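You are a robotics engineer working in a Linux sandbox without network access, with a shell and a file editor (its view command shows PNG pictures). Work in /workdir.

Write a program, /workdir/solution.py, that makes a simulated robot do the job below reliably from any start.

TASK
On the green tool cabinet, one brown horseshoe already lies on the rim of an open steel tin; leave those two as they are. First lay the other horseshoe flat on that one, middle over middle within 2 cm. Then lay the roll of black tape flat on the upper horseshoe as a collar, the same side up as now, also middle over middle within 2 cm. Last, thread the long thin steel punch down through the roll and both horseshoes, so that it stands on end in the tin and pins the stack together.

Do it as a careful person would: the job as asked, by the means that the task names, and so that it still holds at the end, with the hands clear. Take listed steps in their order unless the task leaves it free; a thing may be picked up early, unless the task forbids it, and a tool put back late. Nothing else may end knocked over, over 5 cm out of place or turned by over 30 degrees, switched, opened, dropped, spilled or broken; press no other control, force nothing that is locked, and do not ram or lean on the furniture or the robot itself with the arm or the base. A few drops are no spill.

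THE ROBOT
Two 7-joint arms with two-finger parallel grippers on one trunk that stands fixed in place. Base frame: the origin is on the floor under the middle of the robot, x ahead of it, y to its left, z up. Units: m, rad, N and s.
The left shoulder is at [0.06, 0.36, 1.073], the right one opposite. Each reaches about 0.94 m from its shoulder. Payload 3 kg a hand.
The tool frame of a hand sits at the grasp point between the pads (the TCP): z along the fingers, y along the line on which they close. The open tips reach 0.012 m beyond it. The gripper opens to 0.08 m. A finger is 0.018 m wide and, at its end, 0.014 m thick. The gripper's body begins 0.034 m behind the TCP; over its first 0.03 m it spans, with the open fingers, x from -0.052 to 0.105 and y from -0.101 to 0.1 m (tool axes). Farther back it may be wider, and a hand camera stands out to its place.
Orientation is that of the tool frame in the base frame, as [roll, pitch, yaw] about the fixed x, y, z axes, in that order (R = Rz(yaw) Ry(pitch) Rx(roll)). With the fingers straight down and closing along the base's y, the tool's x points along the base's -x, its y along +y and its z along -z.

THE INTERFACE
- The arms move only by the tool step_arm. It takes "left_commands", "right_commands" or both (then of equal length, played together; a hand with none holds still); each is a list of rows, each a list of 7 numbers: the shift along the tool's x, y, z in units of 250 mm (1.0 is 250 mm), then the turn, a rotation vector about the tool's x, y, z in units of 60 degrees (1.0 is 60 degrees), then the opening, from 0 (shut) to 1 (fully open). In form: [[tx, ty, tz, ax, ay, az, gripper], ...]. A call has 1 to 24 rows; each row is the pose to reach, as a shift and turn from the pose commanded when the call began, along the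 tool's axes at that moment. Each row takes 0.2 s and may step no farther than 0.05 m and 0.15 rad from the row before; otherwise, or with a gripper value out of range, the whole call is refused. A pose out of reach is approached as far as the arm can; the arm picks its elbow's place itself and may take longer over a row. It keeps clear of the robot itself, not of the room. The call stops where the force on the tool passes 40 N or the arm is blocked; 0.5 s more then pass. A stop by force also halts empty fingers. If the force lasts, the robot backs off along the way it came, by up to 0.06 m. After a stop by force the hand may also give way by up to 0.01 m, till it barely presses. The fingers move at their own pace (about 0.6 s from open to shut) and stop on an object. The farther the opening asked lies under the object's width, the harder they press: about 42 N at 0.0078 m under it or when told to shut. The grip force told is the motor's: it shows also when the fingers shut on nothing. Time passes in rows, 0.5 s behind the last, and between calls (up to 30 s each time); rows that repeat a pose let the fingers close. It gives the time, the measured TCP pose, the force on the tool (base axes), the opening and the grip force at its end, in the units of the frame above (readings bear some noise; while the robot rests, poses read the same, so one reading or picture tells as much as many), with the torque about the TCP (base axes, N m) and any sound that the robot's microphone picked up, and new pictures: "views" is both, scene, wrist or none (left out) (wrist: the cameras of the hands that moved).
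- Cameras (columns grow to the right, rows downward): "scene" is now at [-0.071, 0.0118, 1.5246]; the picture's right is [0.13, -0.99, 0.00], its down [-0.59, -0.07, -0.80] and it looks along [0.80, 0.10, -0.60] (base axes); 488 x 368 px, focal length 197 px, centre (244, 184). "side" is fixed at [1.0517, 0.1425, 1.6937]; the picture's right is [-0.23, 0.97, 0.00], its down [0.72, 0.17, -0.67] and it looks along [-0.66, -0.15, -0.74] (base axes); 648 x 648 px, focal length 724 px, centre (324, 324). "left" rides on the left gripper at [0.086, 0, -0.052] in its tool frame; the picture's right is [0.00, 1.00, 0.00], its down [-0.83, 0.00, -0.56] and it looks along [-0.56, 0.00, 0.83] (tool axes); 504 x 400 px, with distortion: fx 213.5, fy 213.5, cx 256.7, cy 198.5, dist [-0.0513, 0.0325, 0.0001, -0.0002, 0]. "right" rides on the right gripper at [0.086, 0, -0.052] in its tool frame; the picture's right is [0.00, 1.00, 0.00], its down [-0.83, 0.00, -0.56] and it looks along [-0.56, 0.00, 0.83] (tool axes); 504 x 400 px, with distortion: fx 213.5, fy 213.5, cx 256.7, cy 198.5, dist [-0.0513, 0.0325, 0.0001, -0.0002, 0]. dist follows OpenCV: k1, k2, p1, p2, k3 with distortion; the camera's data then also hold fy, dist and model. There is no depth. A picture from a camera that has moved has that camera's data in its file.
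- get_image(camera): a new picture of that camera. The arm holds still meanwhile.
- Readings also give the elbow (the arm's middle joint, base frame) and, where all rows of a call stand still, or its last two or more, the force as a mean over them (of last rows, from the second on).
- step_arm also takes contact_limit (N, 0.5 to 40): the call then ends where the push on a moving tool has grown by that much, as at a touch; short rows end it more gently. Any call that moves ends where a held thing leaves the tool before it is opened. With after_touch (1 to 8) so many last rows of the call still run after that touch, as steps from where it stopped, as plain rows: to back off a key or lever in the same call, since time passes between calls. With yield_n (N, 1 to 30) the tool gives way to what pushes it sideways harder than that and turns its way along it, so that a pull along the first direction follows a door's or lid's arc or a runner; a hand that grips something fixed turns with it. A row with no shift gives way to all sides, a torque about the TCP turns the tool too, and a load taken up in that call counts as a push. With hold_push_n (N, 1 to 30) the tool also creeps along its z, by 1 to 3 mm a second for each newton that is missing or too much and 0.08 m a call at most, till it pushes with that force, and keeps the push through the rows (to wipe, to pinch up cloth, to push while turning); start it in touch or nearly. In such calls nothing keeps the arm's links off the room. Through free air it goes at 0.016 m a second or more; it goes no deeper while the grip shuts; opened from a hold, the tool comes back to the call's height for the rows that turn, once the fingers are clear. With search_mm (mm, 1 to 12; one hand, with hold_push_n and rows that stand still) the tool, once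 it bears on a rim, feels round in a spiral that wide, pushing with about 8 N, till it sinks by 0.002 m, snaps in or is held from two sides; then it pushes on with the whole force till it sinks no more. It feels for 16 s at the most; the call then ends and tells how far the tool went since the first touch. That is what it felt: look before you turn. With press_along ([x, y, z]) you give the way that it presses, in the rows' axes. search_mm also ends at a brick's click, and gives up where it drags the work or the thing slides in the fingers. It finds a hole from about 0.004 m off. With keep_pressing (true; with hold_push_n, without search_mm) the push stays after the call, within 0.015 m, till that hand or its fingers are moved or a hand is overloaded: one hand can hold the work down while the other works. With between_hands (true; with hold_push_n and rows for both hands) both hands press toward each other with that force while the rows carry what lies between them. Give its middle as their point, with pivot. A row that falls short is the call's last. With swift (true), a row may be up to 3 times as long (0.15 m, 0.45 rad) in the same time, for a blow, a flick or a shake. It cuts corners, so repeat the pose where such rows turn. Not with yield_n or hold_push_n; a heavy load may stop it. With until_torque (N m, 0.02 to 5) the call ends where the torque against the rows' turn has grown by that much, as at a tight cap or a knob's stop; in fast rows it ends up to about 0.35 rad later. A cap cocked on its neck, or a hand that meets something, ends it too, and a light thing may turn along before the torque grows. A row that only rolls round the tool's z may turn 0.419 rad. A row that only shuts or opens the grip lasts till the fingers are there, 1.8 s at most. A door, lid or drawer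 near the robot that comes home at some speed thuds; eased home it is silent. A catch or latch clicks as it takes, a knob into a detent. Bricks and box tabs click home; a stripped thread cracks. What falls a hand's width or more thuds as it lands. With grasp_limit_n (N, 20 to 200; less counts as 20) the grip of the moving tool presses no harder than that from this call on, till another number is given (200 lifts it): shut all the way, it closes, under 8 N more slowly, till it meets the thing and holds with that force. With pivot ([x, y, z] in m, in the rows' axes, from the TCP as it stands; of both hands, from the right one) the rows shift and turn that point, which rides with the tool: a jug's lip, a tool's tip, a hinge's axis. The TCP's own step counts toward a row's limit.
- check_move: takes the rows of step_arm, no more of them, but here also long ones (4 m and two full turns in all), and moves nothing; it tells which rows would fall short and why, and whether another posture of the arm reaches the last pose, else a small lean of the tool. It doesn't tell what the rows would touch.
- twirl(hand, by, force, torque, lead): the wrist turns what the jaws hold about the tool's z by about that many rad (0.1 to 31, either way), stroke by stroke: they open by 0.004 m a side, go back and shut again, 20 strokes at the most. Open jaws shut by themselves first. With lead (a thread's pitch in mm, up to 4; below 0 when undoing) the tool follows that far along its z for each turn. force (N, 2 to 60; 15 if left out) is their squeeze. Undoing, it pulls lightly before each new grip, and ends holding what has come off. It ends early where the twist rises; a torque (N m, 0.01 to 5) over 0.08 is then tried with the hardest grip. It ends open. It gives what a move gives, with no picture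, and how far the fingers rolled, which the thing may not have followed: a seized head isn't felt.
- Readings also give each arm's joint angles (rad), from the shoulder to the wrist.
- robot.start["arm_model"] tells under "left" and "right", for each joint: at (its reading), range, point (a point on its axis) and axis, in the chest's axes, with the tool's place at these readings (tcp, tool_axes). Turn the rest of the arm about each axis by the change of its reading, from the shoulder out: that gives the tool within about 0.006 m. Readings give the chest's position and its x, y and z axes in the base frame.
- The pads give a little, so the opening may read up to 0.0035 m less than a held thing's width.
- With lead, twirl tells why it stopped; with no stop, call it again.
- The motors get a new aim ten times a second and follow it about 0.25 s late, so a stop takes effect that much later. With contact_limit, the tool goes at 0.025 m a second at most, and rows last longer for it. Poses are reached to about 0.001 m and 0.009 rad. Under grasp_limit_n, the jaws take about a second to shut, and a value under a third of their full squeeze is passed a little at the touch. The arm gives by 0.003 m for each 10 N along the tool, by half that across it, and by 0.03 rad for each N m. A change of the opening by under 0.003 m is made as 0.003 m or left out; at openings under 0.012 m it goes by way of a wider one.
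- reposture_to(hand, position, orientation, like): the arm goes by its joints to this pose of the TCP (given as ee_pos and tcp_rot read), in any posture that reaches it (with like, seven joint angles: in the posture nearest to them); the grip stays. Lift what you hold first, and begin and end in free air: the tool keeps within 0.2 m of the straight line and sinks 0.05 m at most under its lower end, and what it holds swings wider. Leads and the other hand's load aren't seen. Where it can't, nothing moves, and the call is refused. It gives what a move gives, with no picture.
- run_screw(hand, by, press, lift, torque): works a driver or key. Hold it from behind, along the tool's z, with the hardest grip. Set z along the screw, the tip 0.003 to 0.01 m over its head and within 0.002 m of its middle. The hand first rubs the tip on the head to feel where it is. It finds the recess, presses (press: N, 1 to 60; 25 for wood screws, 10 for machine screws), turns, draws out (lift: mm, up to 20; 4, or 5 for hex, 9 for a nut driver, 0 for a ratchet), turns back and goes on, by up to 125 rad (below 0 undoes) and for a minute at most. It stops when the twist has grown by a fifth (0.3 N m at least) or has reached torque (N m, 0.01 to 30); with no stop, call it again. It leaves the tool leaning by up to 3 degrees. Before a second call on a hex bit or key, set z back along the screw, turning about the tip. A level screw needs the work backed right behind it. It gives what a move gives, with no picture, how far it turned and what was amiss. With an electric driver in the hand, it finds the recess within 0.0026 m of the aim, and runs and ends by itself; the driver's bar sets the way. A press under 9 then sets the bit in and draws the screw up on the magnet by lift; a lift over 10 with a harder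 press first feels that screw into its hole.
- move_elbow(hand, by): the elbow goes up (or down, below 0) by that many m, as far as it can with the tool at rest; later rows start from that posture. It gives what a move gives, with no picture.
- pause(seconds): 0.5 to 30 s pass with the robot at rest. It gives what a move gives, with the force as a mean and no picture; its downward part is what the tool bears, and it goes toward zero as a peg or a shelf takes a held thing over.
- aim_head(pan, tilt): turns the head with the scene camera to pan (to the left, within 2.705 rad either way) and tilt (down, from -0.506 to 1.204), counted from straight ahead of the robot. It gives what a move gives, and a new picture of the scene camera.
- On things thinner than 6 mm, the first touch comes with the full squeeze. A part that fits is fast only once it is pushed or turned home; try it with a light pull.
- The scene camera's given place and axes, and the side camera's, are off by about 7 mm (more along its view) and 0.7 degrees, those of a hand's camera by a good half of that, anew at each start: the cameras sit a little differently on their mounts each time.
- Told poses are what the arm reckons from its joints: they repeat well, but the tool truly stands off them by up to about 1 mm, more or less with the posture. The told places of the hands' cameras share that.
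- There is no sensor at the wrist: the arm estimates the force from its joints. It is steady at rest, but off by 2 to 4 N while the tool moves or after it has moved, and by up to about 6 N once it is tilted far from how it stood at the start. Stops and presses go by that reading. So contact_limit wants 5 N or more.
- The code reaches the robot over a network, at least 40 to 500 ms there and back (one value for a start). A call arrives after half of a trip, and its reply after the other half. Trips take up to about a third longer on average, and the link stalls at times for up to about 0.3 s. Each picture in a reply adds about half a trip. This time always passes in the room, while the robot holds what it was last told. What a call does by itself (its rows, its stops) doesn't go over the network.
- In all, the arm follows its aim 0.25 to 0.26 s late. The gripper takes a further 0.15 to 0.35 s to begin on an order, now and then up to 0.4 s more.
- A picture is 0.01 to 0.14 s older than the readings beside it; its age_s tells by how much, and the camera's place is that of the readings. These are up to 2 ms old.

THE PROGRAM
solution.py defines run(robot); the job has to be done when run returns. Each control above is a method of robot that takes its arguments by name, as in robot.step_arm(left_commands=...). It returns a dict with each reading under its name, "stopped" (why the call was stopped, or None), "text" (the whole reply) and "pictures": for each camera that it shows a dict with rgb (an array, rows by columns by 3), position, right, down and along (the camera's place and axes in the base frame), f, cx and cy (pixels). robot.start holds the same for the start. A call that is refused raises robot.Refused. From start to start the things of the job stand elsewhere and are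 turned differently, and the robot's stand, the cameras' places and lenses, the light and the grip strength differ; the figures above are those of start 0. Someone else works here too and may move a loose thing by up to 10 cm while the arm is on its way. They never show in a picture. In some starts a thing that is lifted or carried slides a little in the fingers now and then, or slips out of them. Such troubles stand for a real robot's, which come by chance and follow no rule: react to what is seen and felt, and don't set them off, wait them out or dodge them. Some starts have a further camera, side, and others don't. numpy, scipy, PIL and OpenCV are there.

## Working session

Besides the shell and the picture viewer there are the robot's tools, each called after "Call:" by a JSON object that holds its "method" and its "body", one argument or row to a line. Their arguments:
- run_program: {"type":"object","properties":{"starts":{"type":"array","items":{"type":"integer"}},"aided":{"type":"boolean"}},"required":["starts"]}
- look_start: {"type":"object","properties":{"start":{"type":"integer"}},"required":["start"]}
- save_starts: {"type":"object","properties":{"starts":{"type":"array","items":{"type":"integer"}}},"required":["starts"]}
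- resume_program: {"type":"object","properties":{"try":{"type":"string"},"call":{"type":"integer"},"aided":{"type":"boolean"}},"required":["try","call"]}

Start 0 reads:
clock: 0.0
left_ee_pos: [0.4624, 0.2516, 1.282]
left_tcp_rot: [3.141, 0.0, 3.141]
left_wrist_force: [0.0, 0.0, 0.0]
left_torque: [0.0, 0.0, 0.0]
left_width: 0.0799
left_grasp_force: 0.0
left_joint angles: [0.094, -0.422, 0.127, 1.958, 0.052, 1.602, 0.211]
left_elbow: [0.005, 0.3548, 1.3951]
right_ee_pos: [0.5287, -0.2459, 1.2712]
right_tcp_rot: [3.141, 0.002, 3.14]
right_wrist_force: [0.0, 0.0, 0.0]
right_torque: [0.0, 0.0, 0.0]
right_width: 0.0799
right_grasp_force: 0.1
right_joint angles: [0.12, -0.227, 0.103, 1.806, 0.023, 1.56, 0.222]
right_elbow: [0.0681, -0.351, 1.3991]
chest position: [-0.0001, -0.0001, 1.073]
chest axes: [[1.0, -0.0002, 0.0], [0.0002, 1.0, 0.0], [0.0, 0.0, 1.0]]
head pan, tilt: [0.126, 0.639]
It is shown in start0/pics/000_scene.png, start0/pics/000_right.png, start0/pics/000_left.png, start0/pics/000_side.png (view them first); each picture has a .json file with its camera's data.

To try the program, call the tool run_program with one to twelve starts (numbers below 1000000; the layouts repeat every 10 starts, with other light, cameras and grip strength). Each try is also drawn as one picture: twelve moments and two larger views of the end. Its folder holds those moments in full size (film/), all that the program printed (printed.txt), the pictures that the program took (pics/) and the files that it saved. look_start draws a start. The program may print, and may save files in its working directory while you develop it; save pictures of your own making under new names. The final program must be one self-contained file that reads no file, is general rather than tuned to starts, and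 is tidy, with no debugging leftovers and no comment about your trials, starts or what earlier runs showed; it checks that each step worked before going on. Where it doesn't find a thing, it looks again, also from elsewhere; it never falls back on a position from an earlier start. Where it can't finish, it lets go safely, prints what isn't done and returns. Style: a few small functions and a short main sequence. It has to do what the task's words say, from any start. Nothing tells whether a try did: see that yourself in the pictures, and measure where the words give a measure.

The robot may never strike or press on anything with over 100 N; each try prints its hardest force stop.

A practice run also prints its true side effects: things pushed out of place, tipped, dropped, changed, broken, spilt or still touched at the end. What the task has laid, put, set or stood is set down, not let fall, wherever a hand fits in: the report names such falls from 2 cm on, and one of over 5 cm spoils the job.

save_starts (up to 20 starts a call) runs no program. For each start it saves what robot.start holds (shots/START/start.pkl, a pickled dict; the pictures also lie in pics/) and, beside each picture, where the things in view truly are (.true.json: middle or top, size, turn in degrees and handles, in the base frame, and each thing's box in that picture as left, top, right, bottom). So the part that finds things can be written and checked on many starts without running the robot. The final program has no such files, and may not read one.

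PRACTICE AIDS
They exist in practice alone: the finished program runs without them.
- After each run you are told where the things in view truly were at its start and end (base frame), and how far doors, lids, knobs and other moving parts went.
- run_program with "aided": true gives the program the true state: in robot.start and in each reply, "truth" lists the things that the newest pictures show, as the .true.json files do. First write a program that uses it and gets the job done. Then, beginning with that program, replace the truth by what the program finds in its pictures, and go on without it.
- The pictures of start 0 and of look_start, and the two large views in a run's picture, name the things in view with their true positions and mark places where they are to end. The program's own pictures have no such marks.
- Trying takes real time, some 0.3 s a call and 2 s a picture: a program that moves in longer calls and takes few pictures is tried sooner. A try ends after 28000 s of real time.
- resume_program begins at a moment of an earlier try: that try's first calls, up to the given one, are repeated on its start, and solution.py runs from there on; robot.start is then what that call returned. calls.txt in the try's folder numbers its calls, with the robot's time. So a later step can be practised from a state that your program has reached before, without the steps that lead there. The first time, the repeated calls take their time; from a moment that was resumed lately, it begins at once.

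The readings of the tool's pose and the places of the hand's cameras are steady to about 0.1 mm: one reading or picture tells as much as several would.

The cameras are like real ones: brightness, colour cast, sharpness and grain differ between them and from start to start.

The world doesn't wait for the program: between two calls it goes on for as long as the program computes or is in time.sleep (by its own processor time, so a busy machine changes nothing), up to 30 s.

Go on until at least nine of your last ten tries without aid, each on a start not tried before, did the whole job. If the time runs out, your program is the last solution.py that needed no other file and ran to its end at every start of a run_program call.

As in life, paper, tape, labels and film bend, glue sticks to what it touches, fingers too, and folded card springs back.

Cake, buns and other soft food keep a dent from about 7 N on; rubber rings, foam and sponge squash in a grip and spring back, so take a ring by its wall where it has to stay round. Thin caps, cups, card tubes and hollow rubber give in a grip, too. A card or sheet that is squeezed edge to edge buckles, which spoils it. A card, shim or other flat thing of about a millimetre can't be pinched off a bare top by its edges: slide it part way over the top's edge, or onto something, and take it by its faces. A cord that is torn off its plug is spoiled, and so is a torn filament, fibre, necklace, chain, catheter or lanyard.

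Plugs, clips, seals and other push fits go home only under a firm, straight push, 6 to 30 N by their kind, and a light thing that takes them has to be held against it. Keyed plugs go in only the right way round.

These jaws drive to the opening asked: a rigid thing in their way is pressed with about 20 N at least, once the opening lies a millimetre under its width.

```bash
cd /workdir; ls -laR . | head -50; cat start0/pics/*.json; nproc; free -g; python3 -V; pip list 2>/dev/null
```

```text
.:
total 16
drwxr-xr-x  4 agent agent 4096 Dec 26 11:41 .
drwxr-xr-x 22 root  root  4096 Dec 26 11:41 ..
drwxr-xr-x  2 agent agent 4096 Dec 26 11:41 pics
drwxr-xr-x  3 agent agent 4096 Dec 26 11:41 start0

./pics:
total 8
drwxr-xr-x 2 agent agent 4096 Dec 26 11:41 .
drwxr-xr-x 4 agent agent 4096 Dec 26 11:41 ..

./start0:
total 12
drwxr-xr-x 3 agent agent 4096 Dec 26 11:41 .
drwxr-xr-x 4 agent agent 4096 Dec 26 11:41 ..
drwxr-xr-x 2 agent agent 4096 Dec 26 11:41 pics

./start0/pics:
total 1428
drwxr-xr-x 2 agent agent   4096 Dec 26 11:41 .
drwxr-xr-x 3 agent agent   4096 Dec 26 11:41 ..
-rw-r--r-- 1 agent agent    276 Jan  1  1970 000_left.json
-rw-r--r-- 1 agent agent 284648 Jan  1  1970 000_left.png
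-rw-r--r-- 1 agent agent    275 Jan  1  1970 000_right.json
-rw-r--r-- 1 agent agent 253439 Jan  1  1970 000_right.png
-rw-r--r-- 1 agent agent    195 Jan  1  1970 000_scene.json
-rw-r--r-- 1 agent agent 285172 Jan  1  1970 000_scene.png
-rw-r--r-- 1 agent agent    196 Jan  1  1970 000_side.json
-rw-r--r-- 1 agent agent 608290 Jan  1  1970 000_side.png
{"position": [0.3763, 0.2512, 1.3344], "right": [-0.0004, 1.0, -0.0009], "down": [0.8263, 0.0008, 0.5632], "along": [0.5632, -0.0005, -0.8263], "f": 213.5, "cx": 256.7, "cy": 198.5, "fy": 213.5, "dist": [-0.0513, 0.0325, 0.0001, -0.0002, 0], "model": "radial", "age_s": 0.032}{"position": [0.4425, -0.2459, 1.3234], "right": [-0.0004, 1.0, -0.0019], "down": [0.8257, 0.0013, 0.564], "along": [0.564, -0.0013, -0.8257], "f": 213.5, "cx": 256.7, "cy": 198.5, "fy": 213.5, "dist": [-0.0513, 0.0325, 0.0001, -0.0002, 0], "model": "radial", "age_s": 0.025}{"position": [-0.071, 0.0118, 1.5246], "right": [0.1259, -0.992, 0.0], "down": [-0.5912, -0.075, -0.803], "along": [0.7967, 0.1011, -0.5959], "f": 197.2, "cx": 244.0, "cy": 184.0, "age_s": 0.012}{"position": [1.0517, 0.1425, 1.6937], "right": [-0.229, 0.9734, 0.0], "down": [0.7201, 0.1694, -0.6728], "along": [-0.655, -0.1541, -0.7398], "f": 723.8, "cx": 324.0, "cy": 324.0, "age_s": 0.071}2
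               total        used        free      shared  buff/cache   available
Mem:               3           0           3           0           0           3
Swap:              0           0           0
Python 3.13.15
```

View /workdir/start0/pics/000_scene.png

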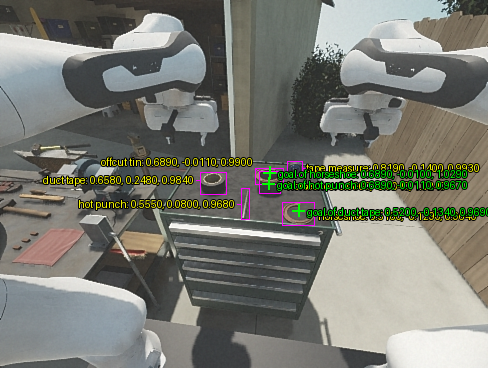

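View /workdir/start0/pics/000_right.png

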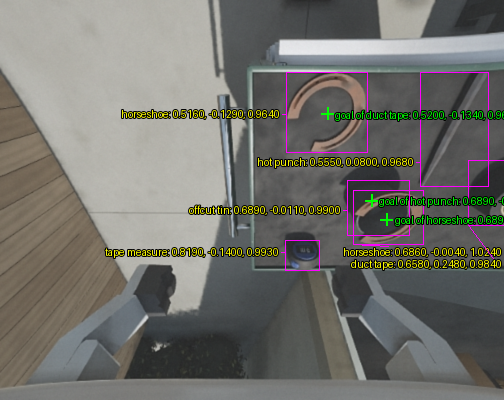

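View /workdir/start0/pics/000_left.png

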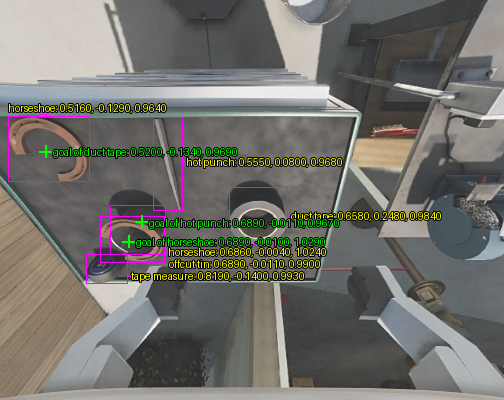

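View /workdir/start0/pics/000_side.png

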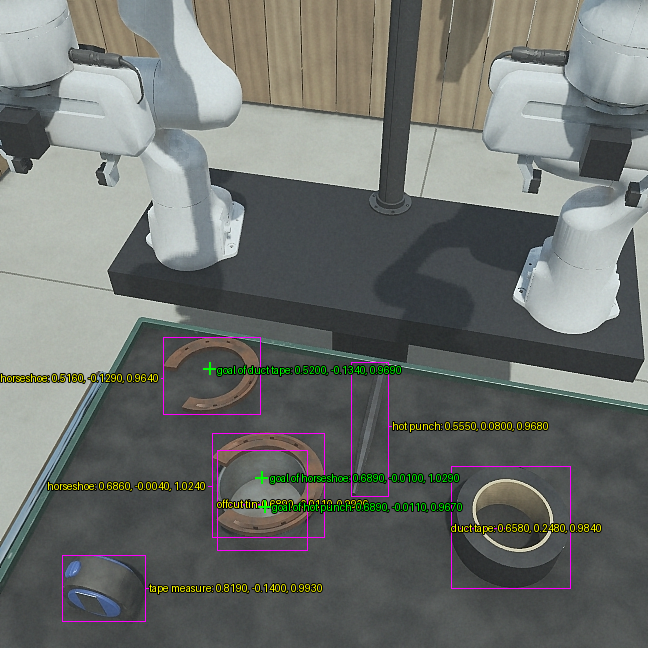

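Call:
{"method": "save_starts", "body": {
  "starts": [0,1,2,3,4,5,6,7,8,9,10,11,12,13,14,15,16,17,18,19]
}}

```text
shots/0: start.pkl, pics/000_scene.true.json, pics/000_right.true.json, pics/000_left.true.json, pics/000_side.true.json
shots/1: start.pkl, pics/000_scene.true.json, pics/000_right.true.json, pics/000_left.true.json, pics/000_side.true.json
shots/2: start.pkl, pics/000_scene.true.json, pics/000_right.true.json, pics/000_left.true.json, pics/000_side.true.json
shots/3: start.pkl, pics/000_scene.true.json, pics/000_right.true.json, pics/000_left.true.json, pics/000_side.true.json
shots/4: start.pkl, pics/000_scene.true.json, pics/000_right.true.json, pics/000_left.true.json, pics/000_side.true.json
shots/5: start.pkl, pics/000_scene.true.json, pics/000_right.true.json, pics/000_left.true.json, pics/000_side.true.json
shots/6: start.pkl, pics/000_scene.true.json, pics/000_right.true.json, pics/000_left.true.json, pics/000_side.true.json
shots/7: start.pkl, pics/000_scene.true.json, pics/000_right.true.json, pics/000_left.true.json, pics/000_side.true.json
shots/8: start.pkl, pics/000_scene.true.json, pics/000_right.true.json, pics/000_left.true.json, pics/000_side.true.json
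shots/9: start.pkl, pics/000_scene.true.json, pics/000_right.true.json, pics/000_left.true.json, pics/000_side.true.json
shots/10: start.pkl, pics/000_scene.true.json, pics/000_right.true.json, pics/000_left.true.json, pics/000_side.true.json
shots/11: start.pkl, pics/000_scene.true.json, pics/000_right.true.json, pics/000_left.true.json, pics/000_side.true.json
shots/12: start.pkl, pics/000_scene.true.json, pics/000_right.true.json, pics/000_left.true.json, pics/000_side.true.json
shots/13: start.pkl, pics/000_scene.true.json, pics/000_right.true.json, pics/000_left.true.json, pics/000_side.true.json
shots/14: start.pkl, pics/000_scene.true.json, pics/000_right.true.json, pics/000_left.true.json, pics/000_side.true.json
shots/15: start.pkl, pics/000_scene.true.json, pics/000_right.true.json, pics/000_left.true.json, pics/000_side.true.json
shots/16: start.pkl, pics/000_scene.true.json, pics/000_right.true.json, pics/000_left.true.json, pics/000_side.true.json
shots/17: start.pkl, pics/000_scene.true.json, pics/000_right.true.json, pics/000_left.true.json, pics/000_side.true.json
shots/18: start.pkl, pics/000_scene.true.json, pics/000_right.true.json, pics/000_left.true.json, pics/000_side.true.json
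shots/19: start.pkl, pics/000_scene.true.json, pics/000_right.true.json, pics/000_left.true.json, pics/000_side.true.json
```

```bash
cd /workdir; ls shots/0/pics; cat shots/0/pics/000_side.true.json; echo; cat shots/0/pics/000_scene.true.json; python3 -c "
import pickle
s=pickle.load(open('shots/0/start.pkl','rb'))
for k,v in s.items():
    if k=='pictures':
        for c,p in v.items(): print(c,{a:(b if a!='rgb' else b.shape) for a,b in p.items()})
    else: print(k,':',v)
"; python3 -c "
import numpy, scipy, cv2, PIL; print(numpy.__version__, scipy.__version__, cv2.__version__, PIL.__version__)
try:
    import matplotlib; print('mpl')
except Exception as e: print(e)
"
```

```text
000_left.json
000_left.png
000_left.true.json
000_right.json
000_right.png
000_right.true.json
000_scene.json
000_scene.png
000_scene.true.json
000_side.json
000_side.png
000_side.true.json
{"time_s": 0.0, "things": [{"name": "horseshoe", "centre": [0.516, -0.129, 0.964], "size": [0.118, 0.114, 0.008], "yaw": 40.0, "tilt": 0, "foot_top_z": [0.96, 0.968], "box": [163, 337, 260, 414]}, {"name": "horseshoe", "centre": [0.686, -0.004, 1.024], "size": [0.118, 0.114, 0.008], "yaw": 22.0, "tilt": 0, "foot_top_z": [1.02, 1.028], "box": [212, 433, 324, 537]}, {"name": "duct tape", "centre": [0.658, 0.248, 0.984], "size": [0.115, 0.115, 0.048], "yaw": -96.0, "tilt": 0, "foot_top_z": [0.96, 1.008], "box": [451, 466, 570, 588]}, {"name": "hot punch", "centre": [0.555, 0.08, 0.968], "size": [0.016, 0.016, 0.19], "yaw": -90.0, "tilt": 90, "foot_top_z": [0.957, 0.979], "box": [351, 362, 388, 496]}, {"name": "offcut tin", "centre": [0.689, -0.011, 0.99], "size": [0.096, 0.094, 0.06], "yaw": 22.0, "tilt": 0, "foot_top_z": [0.96, 1.02], "box": [217, 450, 307, 550]}, {"name": "tape measure", "centre": [0.819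, -0.14, 0.993], "size": [0.072, 0.032, 0.067], "yaw": -90.0, "tilt": 1, "foot_top_z": [0.96, 1.027], "box": [62, 555, 145, 621]}]}
{"time_s": 0.0, "things": [{"name": "horseshoe", "centre": [0.516, -0.129, 0.964], "size": [0.118, 0.114, 0.008], "yaw": 40.0, "tilt": 0, "foot_top_z": [0.96, 0.968], "box": [282, 202, 314, 225]}, {"name": "horseshoe", "centre": [0.686, -0.004, 1.024], "size": [0.118, 0.114, 0.008], "yaw": 22.0, "tilt": 0, "foot_top_z": [1.02, 1.028], "box": [255, 168, 283, 184]}, {"name": "duct tape", "centre": [0.658, 0.248, 0.984], "size": [0.115, 0.115, 0.048], "yaw": -96.0, "tilt": 0, "foot_top_z": [0.96, 1.008], "box": [200, 172, 226, 194]}, {"name": "hot punch", "centre": [0.555, 0.08, 0.968], "size": [0.016, 0.016, 0.19], "yaw": -90.0, "tilt": 90, "foot_top_z": [0.957, 0.979], "box": [241, 188, 249, 219]}, {"name": "offcut tin", "centre": [0.689, -0.011, 0.99], "size": [0.096, 0.094, 0.06], "yaw": 22.0, "tilt": 0, "foot_top_z": [0.96, 1.02], "box": [259, 171, 280, 193]}, {"name": "tape measure", "centre": [0.819, -0.14, 0.993], "size": [0.072, 0.032, 0.067], "yaw": -90.0, "tilt": 1, "foot_top_z": [0.96, 1.027], "box": [287, 161, 302, 175]}]}stopped : None
text : clock: 0.0
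left_ee_pos: [0.4624, 0.2516, 1.282]
left_tcp_rot: [3.141, 0.0, 3.141]
left_wrist_force: [0.0, 0.0, 0.0]
left_torque: [0.0, 0.0, 0.0]
left_width: 0.0799
left_grasp_force: 0.0
left_joint angles: [0.094, -0.422, 0.127, 1.958, 0.052, 1.602, 0.211]
left_elbow: [0.005, 0.3548, 1.3951]
right_ee_pos: [0.5287, -0.2459, 1.2712]
right_tcp_rot: [3.141, 0.002, 3.14]
right_wrist_force: [0.0, 0.0, 0.0]
right_torque: [0.0, 0.0, 0.0]
right_width: 0.0799
right_grasp_force: 0.1
right_joint angles: [0.12, -0.227, 0.103, 1.806, 0.023, 1.56, 0.222]
right_elbow: [0.0681, -0.351, 1.3991]
chest position: [-0.0001, -0.0001, 1.073]
chest axes: [[1.0, -0.0002, 0.0], [0.0002, 1.0, 0.0], [0.0, 0.0, 1.0]]
head pan, tilt: [0.126, 0.639]
clock : 0.0
left_ee_pos : [0.4624, 0.2516, 1.282]
left_tcp_rot : [3.141, 0.0, 3.141]
left_wrist_force : [0.0, 0.0, 0.0]
left_torque : [0.0, 0.0, 0.0]
left_width : 0.0799
left_grasp_force : 0.0
left_joint angles : [0.094, -0.422, 0.127, 1.958, 0.052, 1.602, 0.211]
left_elbow : [0.005, 0.3548, 1.3951]
right_ee_pos : [0.5287, -0.2459, 1.2712]
right_tcp_rot : [3.141, 0.002, 3.14]
right_wrist_force : [0.0, 0.0, 0.0]
right_torque : [0.0, 0.0, 0.0]
right_width : 0.0799
right_grasp_force : 0.1
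right_joint angles : [0.12, -0.227, 0.103, 1.806, 0.023, 1.56, 0.222]
right_elbow : [0.0681, -0.351, 1.3991]
chest position : [-0.0001, -0.0001, 1.073]
chest axes : [[1.0, -0.0002, 0.0], [0.0002, 1.0, 0.0], [0.0, 0.0, 1.0]]
head pan, tilt : [0.126, 0.639]
scene {'position': array([-0.071 ,  0.0118,  1.5246]), 'right': array([ 0.1259, -0.992 ,  0.    ]), 'down': array([-0.5912, -0.075 , -0.803 ]), 'along': array([ 0.7967,  0.1011, -0.5959]), 'f': 197.2, 'cx': 244.0, 'cy': 184.0, 'age_s': 0.012, 'rgb': (368, 488, 3)}
right {'position': array([ 0.4425, -0.2459,  1.3234]), 'right': array([-4.0e-04,  1.0e+00, -1.9e-03]), 'down': array([0.8257, 0.0013, 0.564 ]), 'along': array([ 0.564 , -0.0013, -0.8257]), 'f': 213.5, 'cx': 256.7, 'cy': 198.5, 'fy': 213.5, 'dist': array([-0.0513,  0.0325,  0.0001, -0.0002,  0.    ]), 'model': 'radial', 'age_s': 0.025, 'rgb': (400, 504, 3)}
left {'position': array([0.3763, 0.2512, 1.3344]), 'right': array([-4.e-04,  1.e+00, -9.e-04]), 'down': array([8.263e-01, 8.000e-04, 5.632e-01]), 'along': array([ 5.632e-01, -5.000e-04, -8.263e-01]), 'f': 213.5, 'cx': 256.7, 'cy': 198.5, 'fy': 213.5, 'dist': array([-0.0513,  0.0325,  0.0001, -0.0002,  0.    ]), 'model': 'radial', 'age_s': 0.032, 'rgb': (400, 504, 3)}
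side {'position': array([1.0517, 0.1425, 1.6937]), 'right': array([-0.229 ,  0.9734,  0.    ]), 'down': array([ 0.7201,  0.1694, -0.6728]), 'along': array([-0.655 , -0.1541, -0.7398]), 'f': 723.8, 'cx': 324.0, 'cy': 324.0, 'age_s': 0.071, 'rgb': (648, 648, 3)}
arm_model : {'left': {'at': [0.0939, -0.42202, 0.12758, 1.95896, 0.05219, 1.60134, 0.21136], 'range': [[-2.86234, 2.86234], [-1.72788, 1.72788], [-2.86234, 2.86234], [0.10472, 3.03687], [-2.86234, 2.86234], [-0.57596, 3.12414], [-3.64774, 2.07694]], 'point': [[0.06, 0.36, 0.0], [0.06, 0.36, 0.0], [-0.0689, 0.3721, 0.2883], [0.0045, 0.3547, 0.3218], [0.3763, 0.2703, 0.416], [0.3763, 0.2703, 0.416], [0.4623, 0.2517, 0.309]], 'axis': [[0.0, 0.0, -1.0], [0.0938, 0.9956, 0.0], [0.4079, -0.0384, -0.9122], [0.2085, 0.9766, 0.0521], [-0.9771, 0.2103, -0.0309], [0.2104, 0.9776, 0.0], [-0.0003, 0.0, 1.0]], 'slides': [False, False, False, False, False, False, False], 'tcp': [0.4624, 0.2517, 0.209], 'tool_axes': [[-1.0, 0.0005, -0.0003], [0.0005, 1.0, 0.0], [0.0003, 0.0, -1.0]]}, 'right': {'at': [0.1199, -0.22759, 0.10297, 1.80659, 0.02217, 1.5605, 0.22078], 'range': [[-2.86234, 2.86234], [-1.72788, 1.72788], [-2.86234, 2.86234], [0.10472, 3.03687], [-2.86234, 2.86234], [-0.57596, 3.12414], [-3.64774, 2.07694]], 'point': [[0.06, -0.36, 0.0], [0.06, -0.36, 0.0], [-0.0108, -0.3685, 0.3079], [0.0676, -0.3505, 0.3264], [0.4427, -0.2647, 0.4052], [0.4427, -0.2647, 0.4052], [0.5286, -0.2456, 0.2983]], 'axis': [[0.0, 0.0, 1.0], [-0.1196, 0.9928, 0.0], [-0.224, -0.027, 0.9742], [-0.2184, 0.9756, -0.0232], [0.9758, 0.2183, -0.0094], [-0.2183, 0.9759, -0.0011], [0.0011, -0.0009, -1.0]], 'slides': [False, False, False, False, False, False, False], 'tcp': [0.5288, -0.2457, 0.1983], 'tool_axes': [[-1.0, 0.0007, -0.0011], [0.0007, 1.0, -0.0009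], [0.0011, -0.0009, -1.0]]}}
2.3.5 1.16.1 4.12.0 12.3.0
No module named 'matplotlib'
```

```bash
cd /workdir; cat > tools.py <<'E'
import pickle, json, glob, numpy as np, cv2
from PIL import Image
def load(s):
    return pickle.load(open(f'shots/{s}/start.pkl','rb'))
def truth(s):
    best=[]
    for f in glob.glob(f'shots/{s}/pics/*.true.json'):
        for t in json.load(open(f))['things']:
            if not any(b['name']==t['name'] and b['centre']==t['centre'] for b in best): best.append(t)
    return best
E
python3 -c "
from tools import *
for s in range(20):
    st=load(s); print(s, list(st['pictures']), st['left_ee_pos'], st['right_ee_pos'], st['head pan, tilt'], st['chest position'], [ (c,p['rgb'].shape,p['f']) for c,p in st['pictures'].items()])
    for t in sorted(truth(s),key=lambda t:t['name']): print('   ',t['name'],t['centre'],t['size'],t['yaw'],t['tilt'],t['foot_top_z'])
"
python3 -c "
from tools import *
ims=[Image.fromarray(load(s)['pictures']['side']['rgb']).resize((486,486)) for s in range(12)]
W=Image.new('RGB',(486*4,486*3))
for i,m in enumerate(ims): W.paste(m,(i%4*486,i//4*486))
W.save('pics/sides.png')
"
```

```text
0 ['scene', 'right', 'left', 'side'] [0.4624, 0.2516, 1.282] [0.5287, -0.2459, 1.2712] [0.126, 0.639] [-0.0001, -0.0001, 1.073] [('scene', (368, 488, 3), 197.2), ('right', (400, 504, 3), 213.5), ('left', (400, 504, 3), 213.5), ('side', (648, 648, 3), 723.8)]
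    duct tape [0.658, 0.248, 0.984] [0.115, 0.115, 0.048] -96.0 0 [0.96, 1.008]
    horseshoe [0.516, -0.129, 0.964] [0.118, 0.114, 0.008] 40.0 0 [0.96, 0.968]
    horseshoe [0.686, -0.004, 1.024] [0.118, 0.114, 0.008] 22.0 0 [1.02, 1.028]
    hot punch [0.555, 0.08, 0.968] [0.016, 0.016, 0.19] -90.0 90 [0.957, 0.979]
    offcut tin [0.689, -0.011, 0.99] [0.096, 0.094, 0.06] 22.0 0 [0.96, 1.02]
    tape measure [0.819, -0.14, 0.993] [0.072, 0.032, 0.067] -90.0 1 [0.96, 1.027]
1 ['scene', 'right', 'left', 'side'] [0.4635, 0.1445, 1.291] [0.497, -0.2191, 1.3332] [-0.079, 0.766] [0.0001, 0.0, 1.0729] [('scene', (368, 488, 3), 195.4), ('right', (400, 504, 3), 213.5), ('left', (400, 504, 3), 213.5), ('side', (648, 648, 3), 654.5)]
    duct tape [0.79, 0.171, 0.984] [0.115, 0.115, 0.048] -71.0 0 [0.96, 1.008]
    horseshoe [0.644, -0.228, 0.964] [0.118, 0.114, 0.008] -70.0 0 [0.96, 0.968]
    horseshoe [0.735, 0.019, 1.024] [0.118, 0.114, 0.008] 114.0 0 [1.02, 1.028]
    hot punch [0.555, 0.03, 0.968] [0.016, 0.016, 0.19] -90.0 90 [0.957, 0.979]
    offcut tin [0.742, 0.022, 0.99] [0.096, 0.094, 0.06] 114.0 0 [0.96, 1.02]Traceback (most recent call last):
  File "<string>", line 5, in <module>
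    for t in sorted(truth(s),key=lambda t:t['name']): print('   ',t['name'],t['centre'],t['size'],t['yaw'],t['tilt'],t['foot_top_z'])
                                                                                        ~^^^^^^^^
KeyError: 'size'
```

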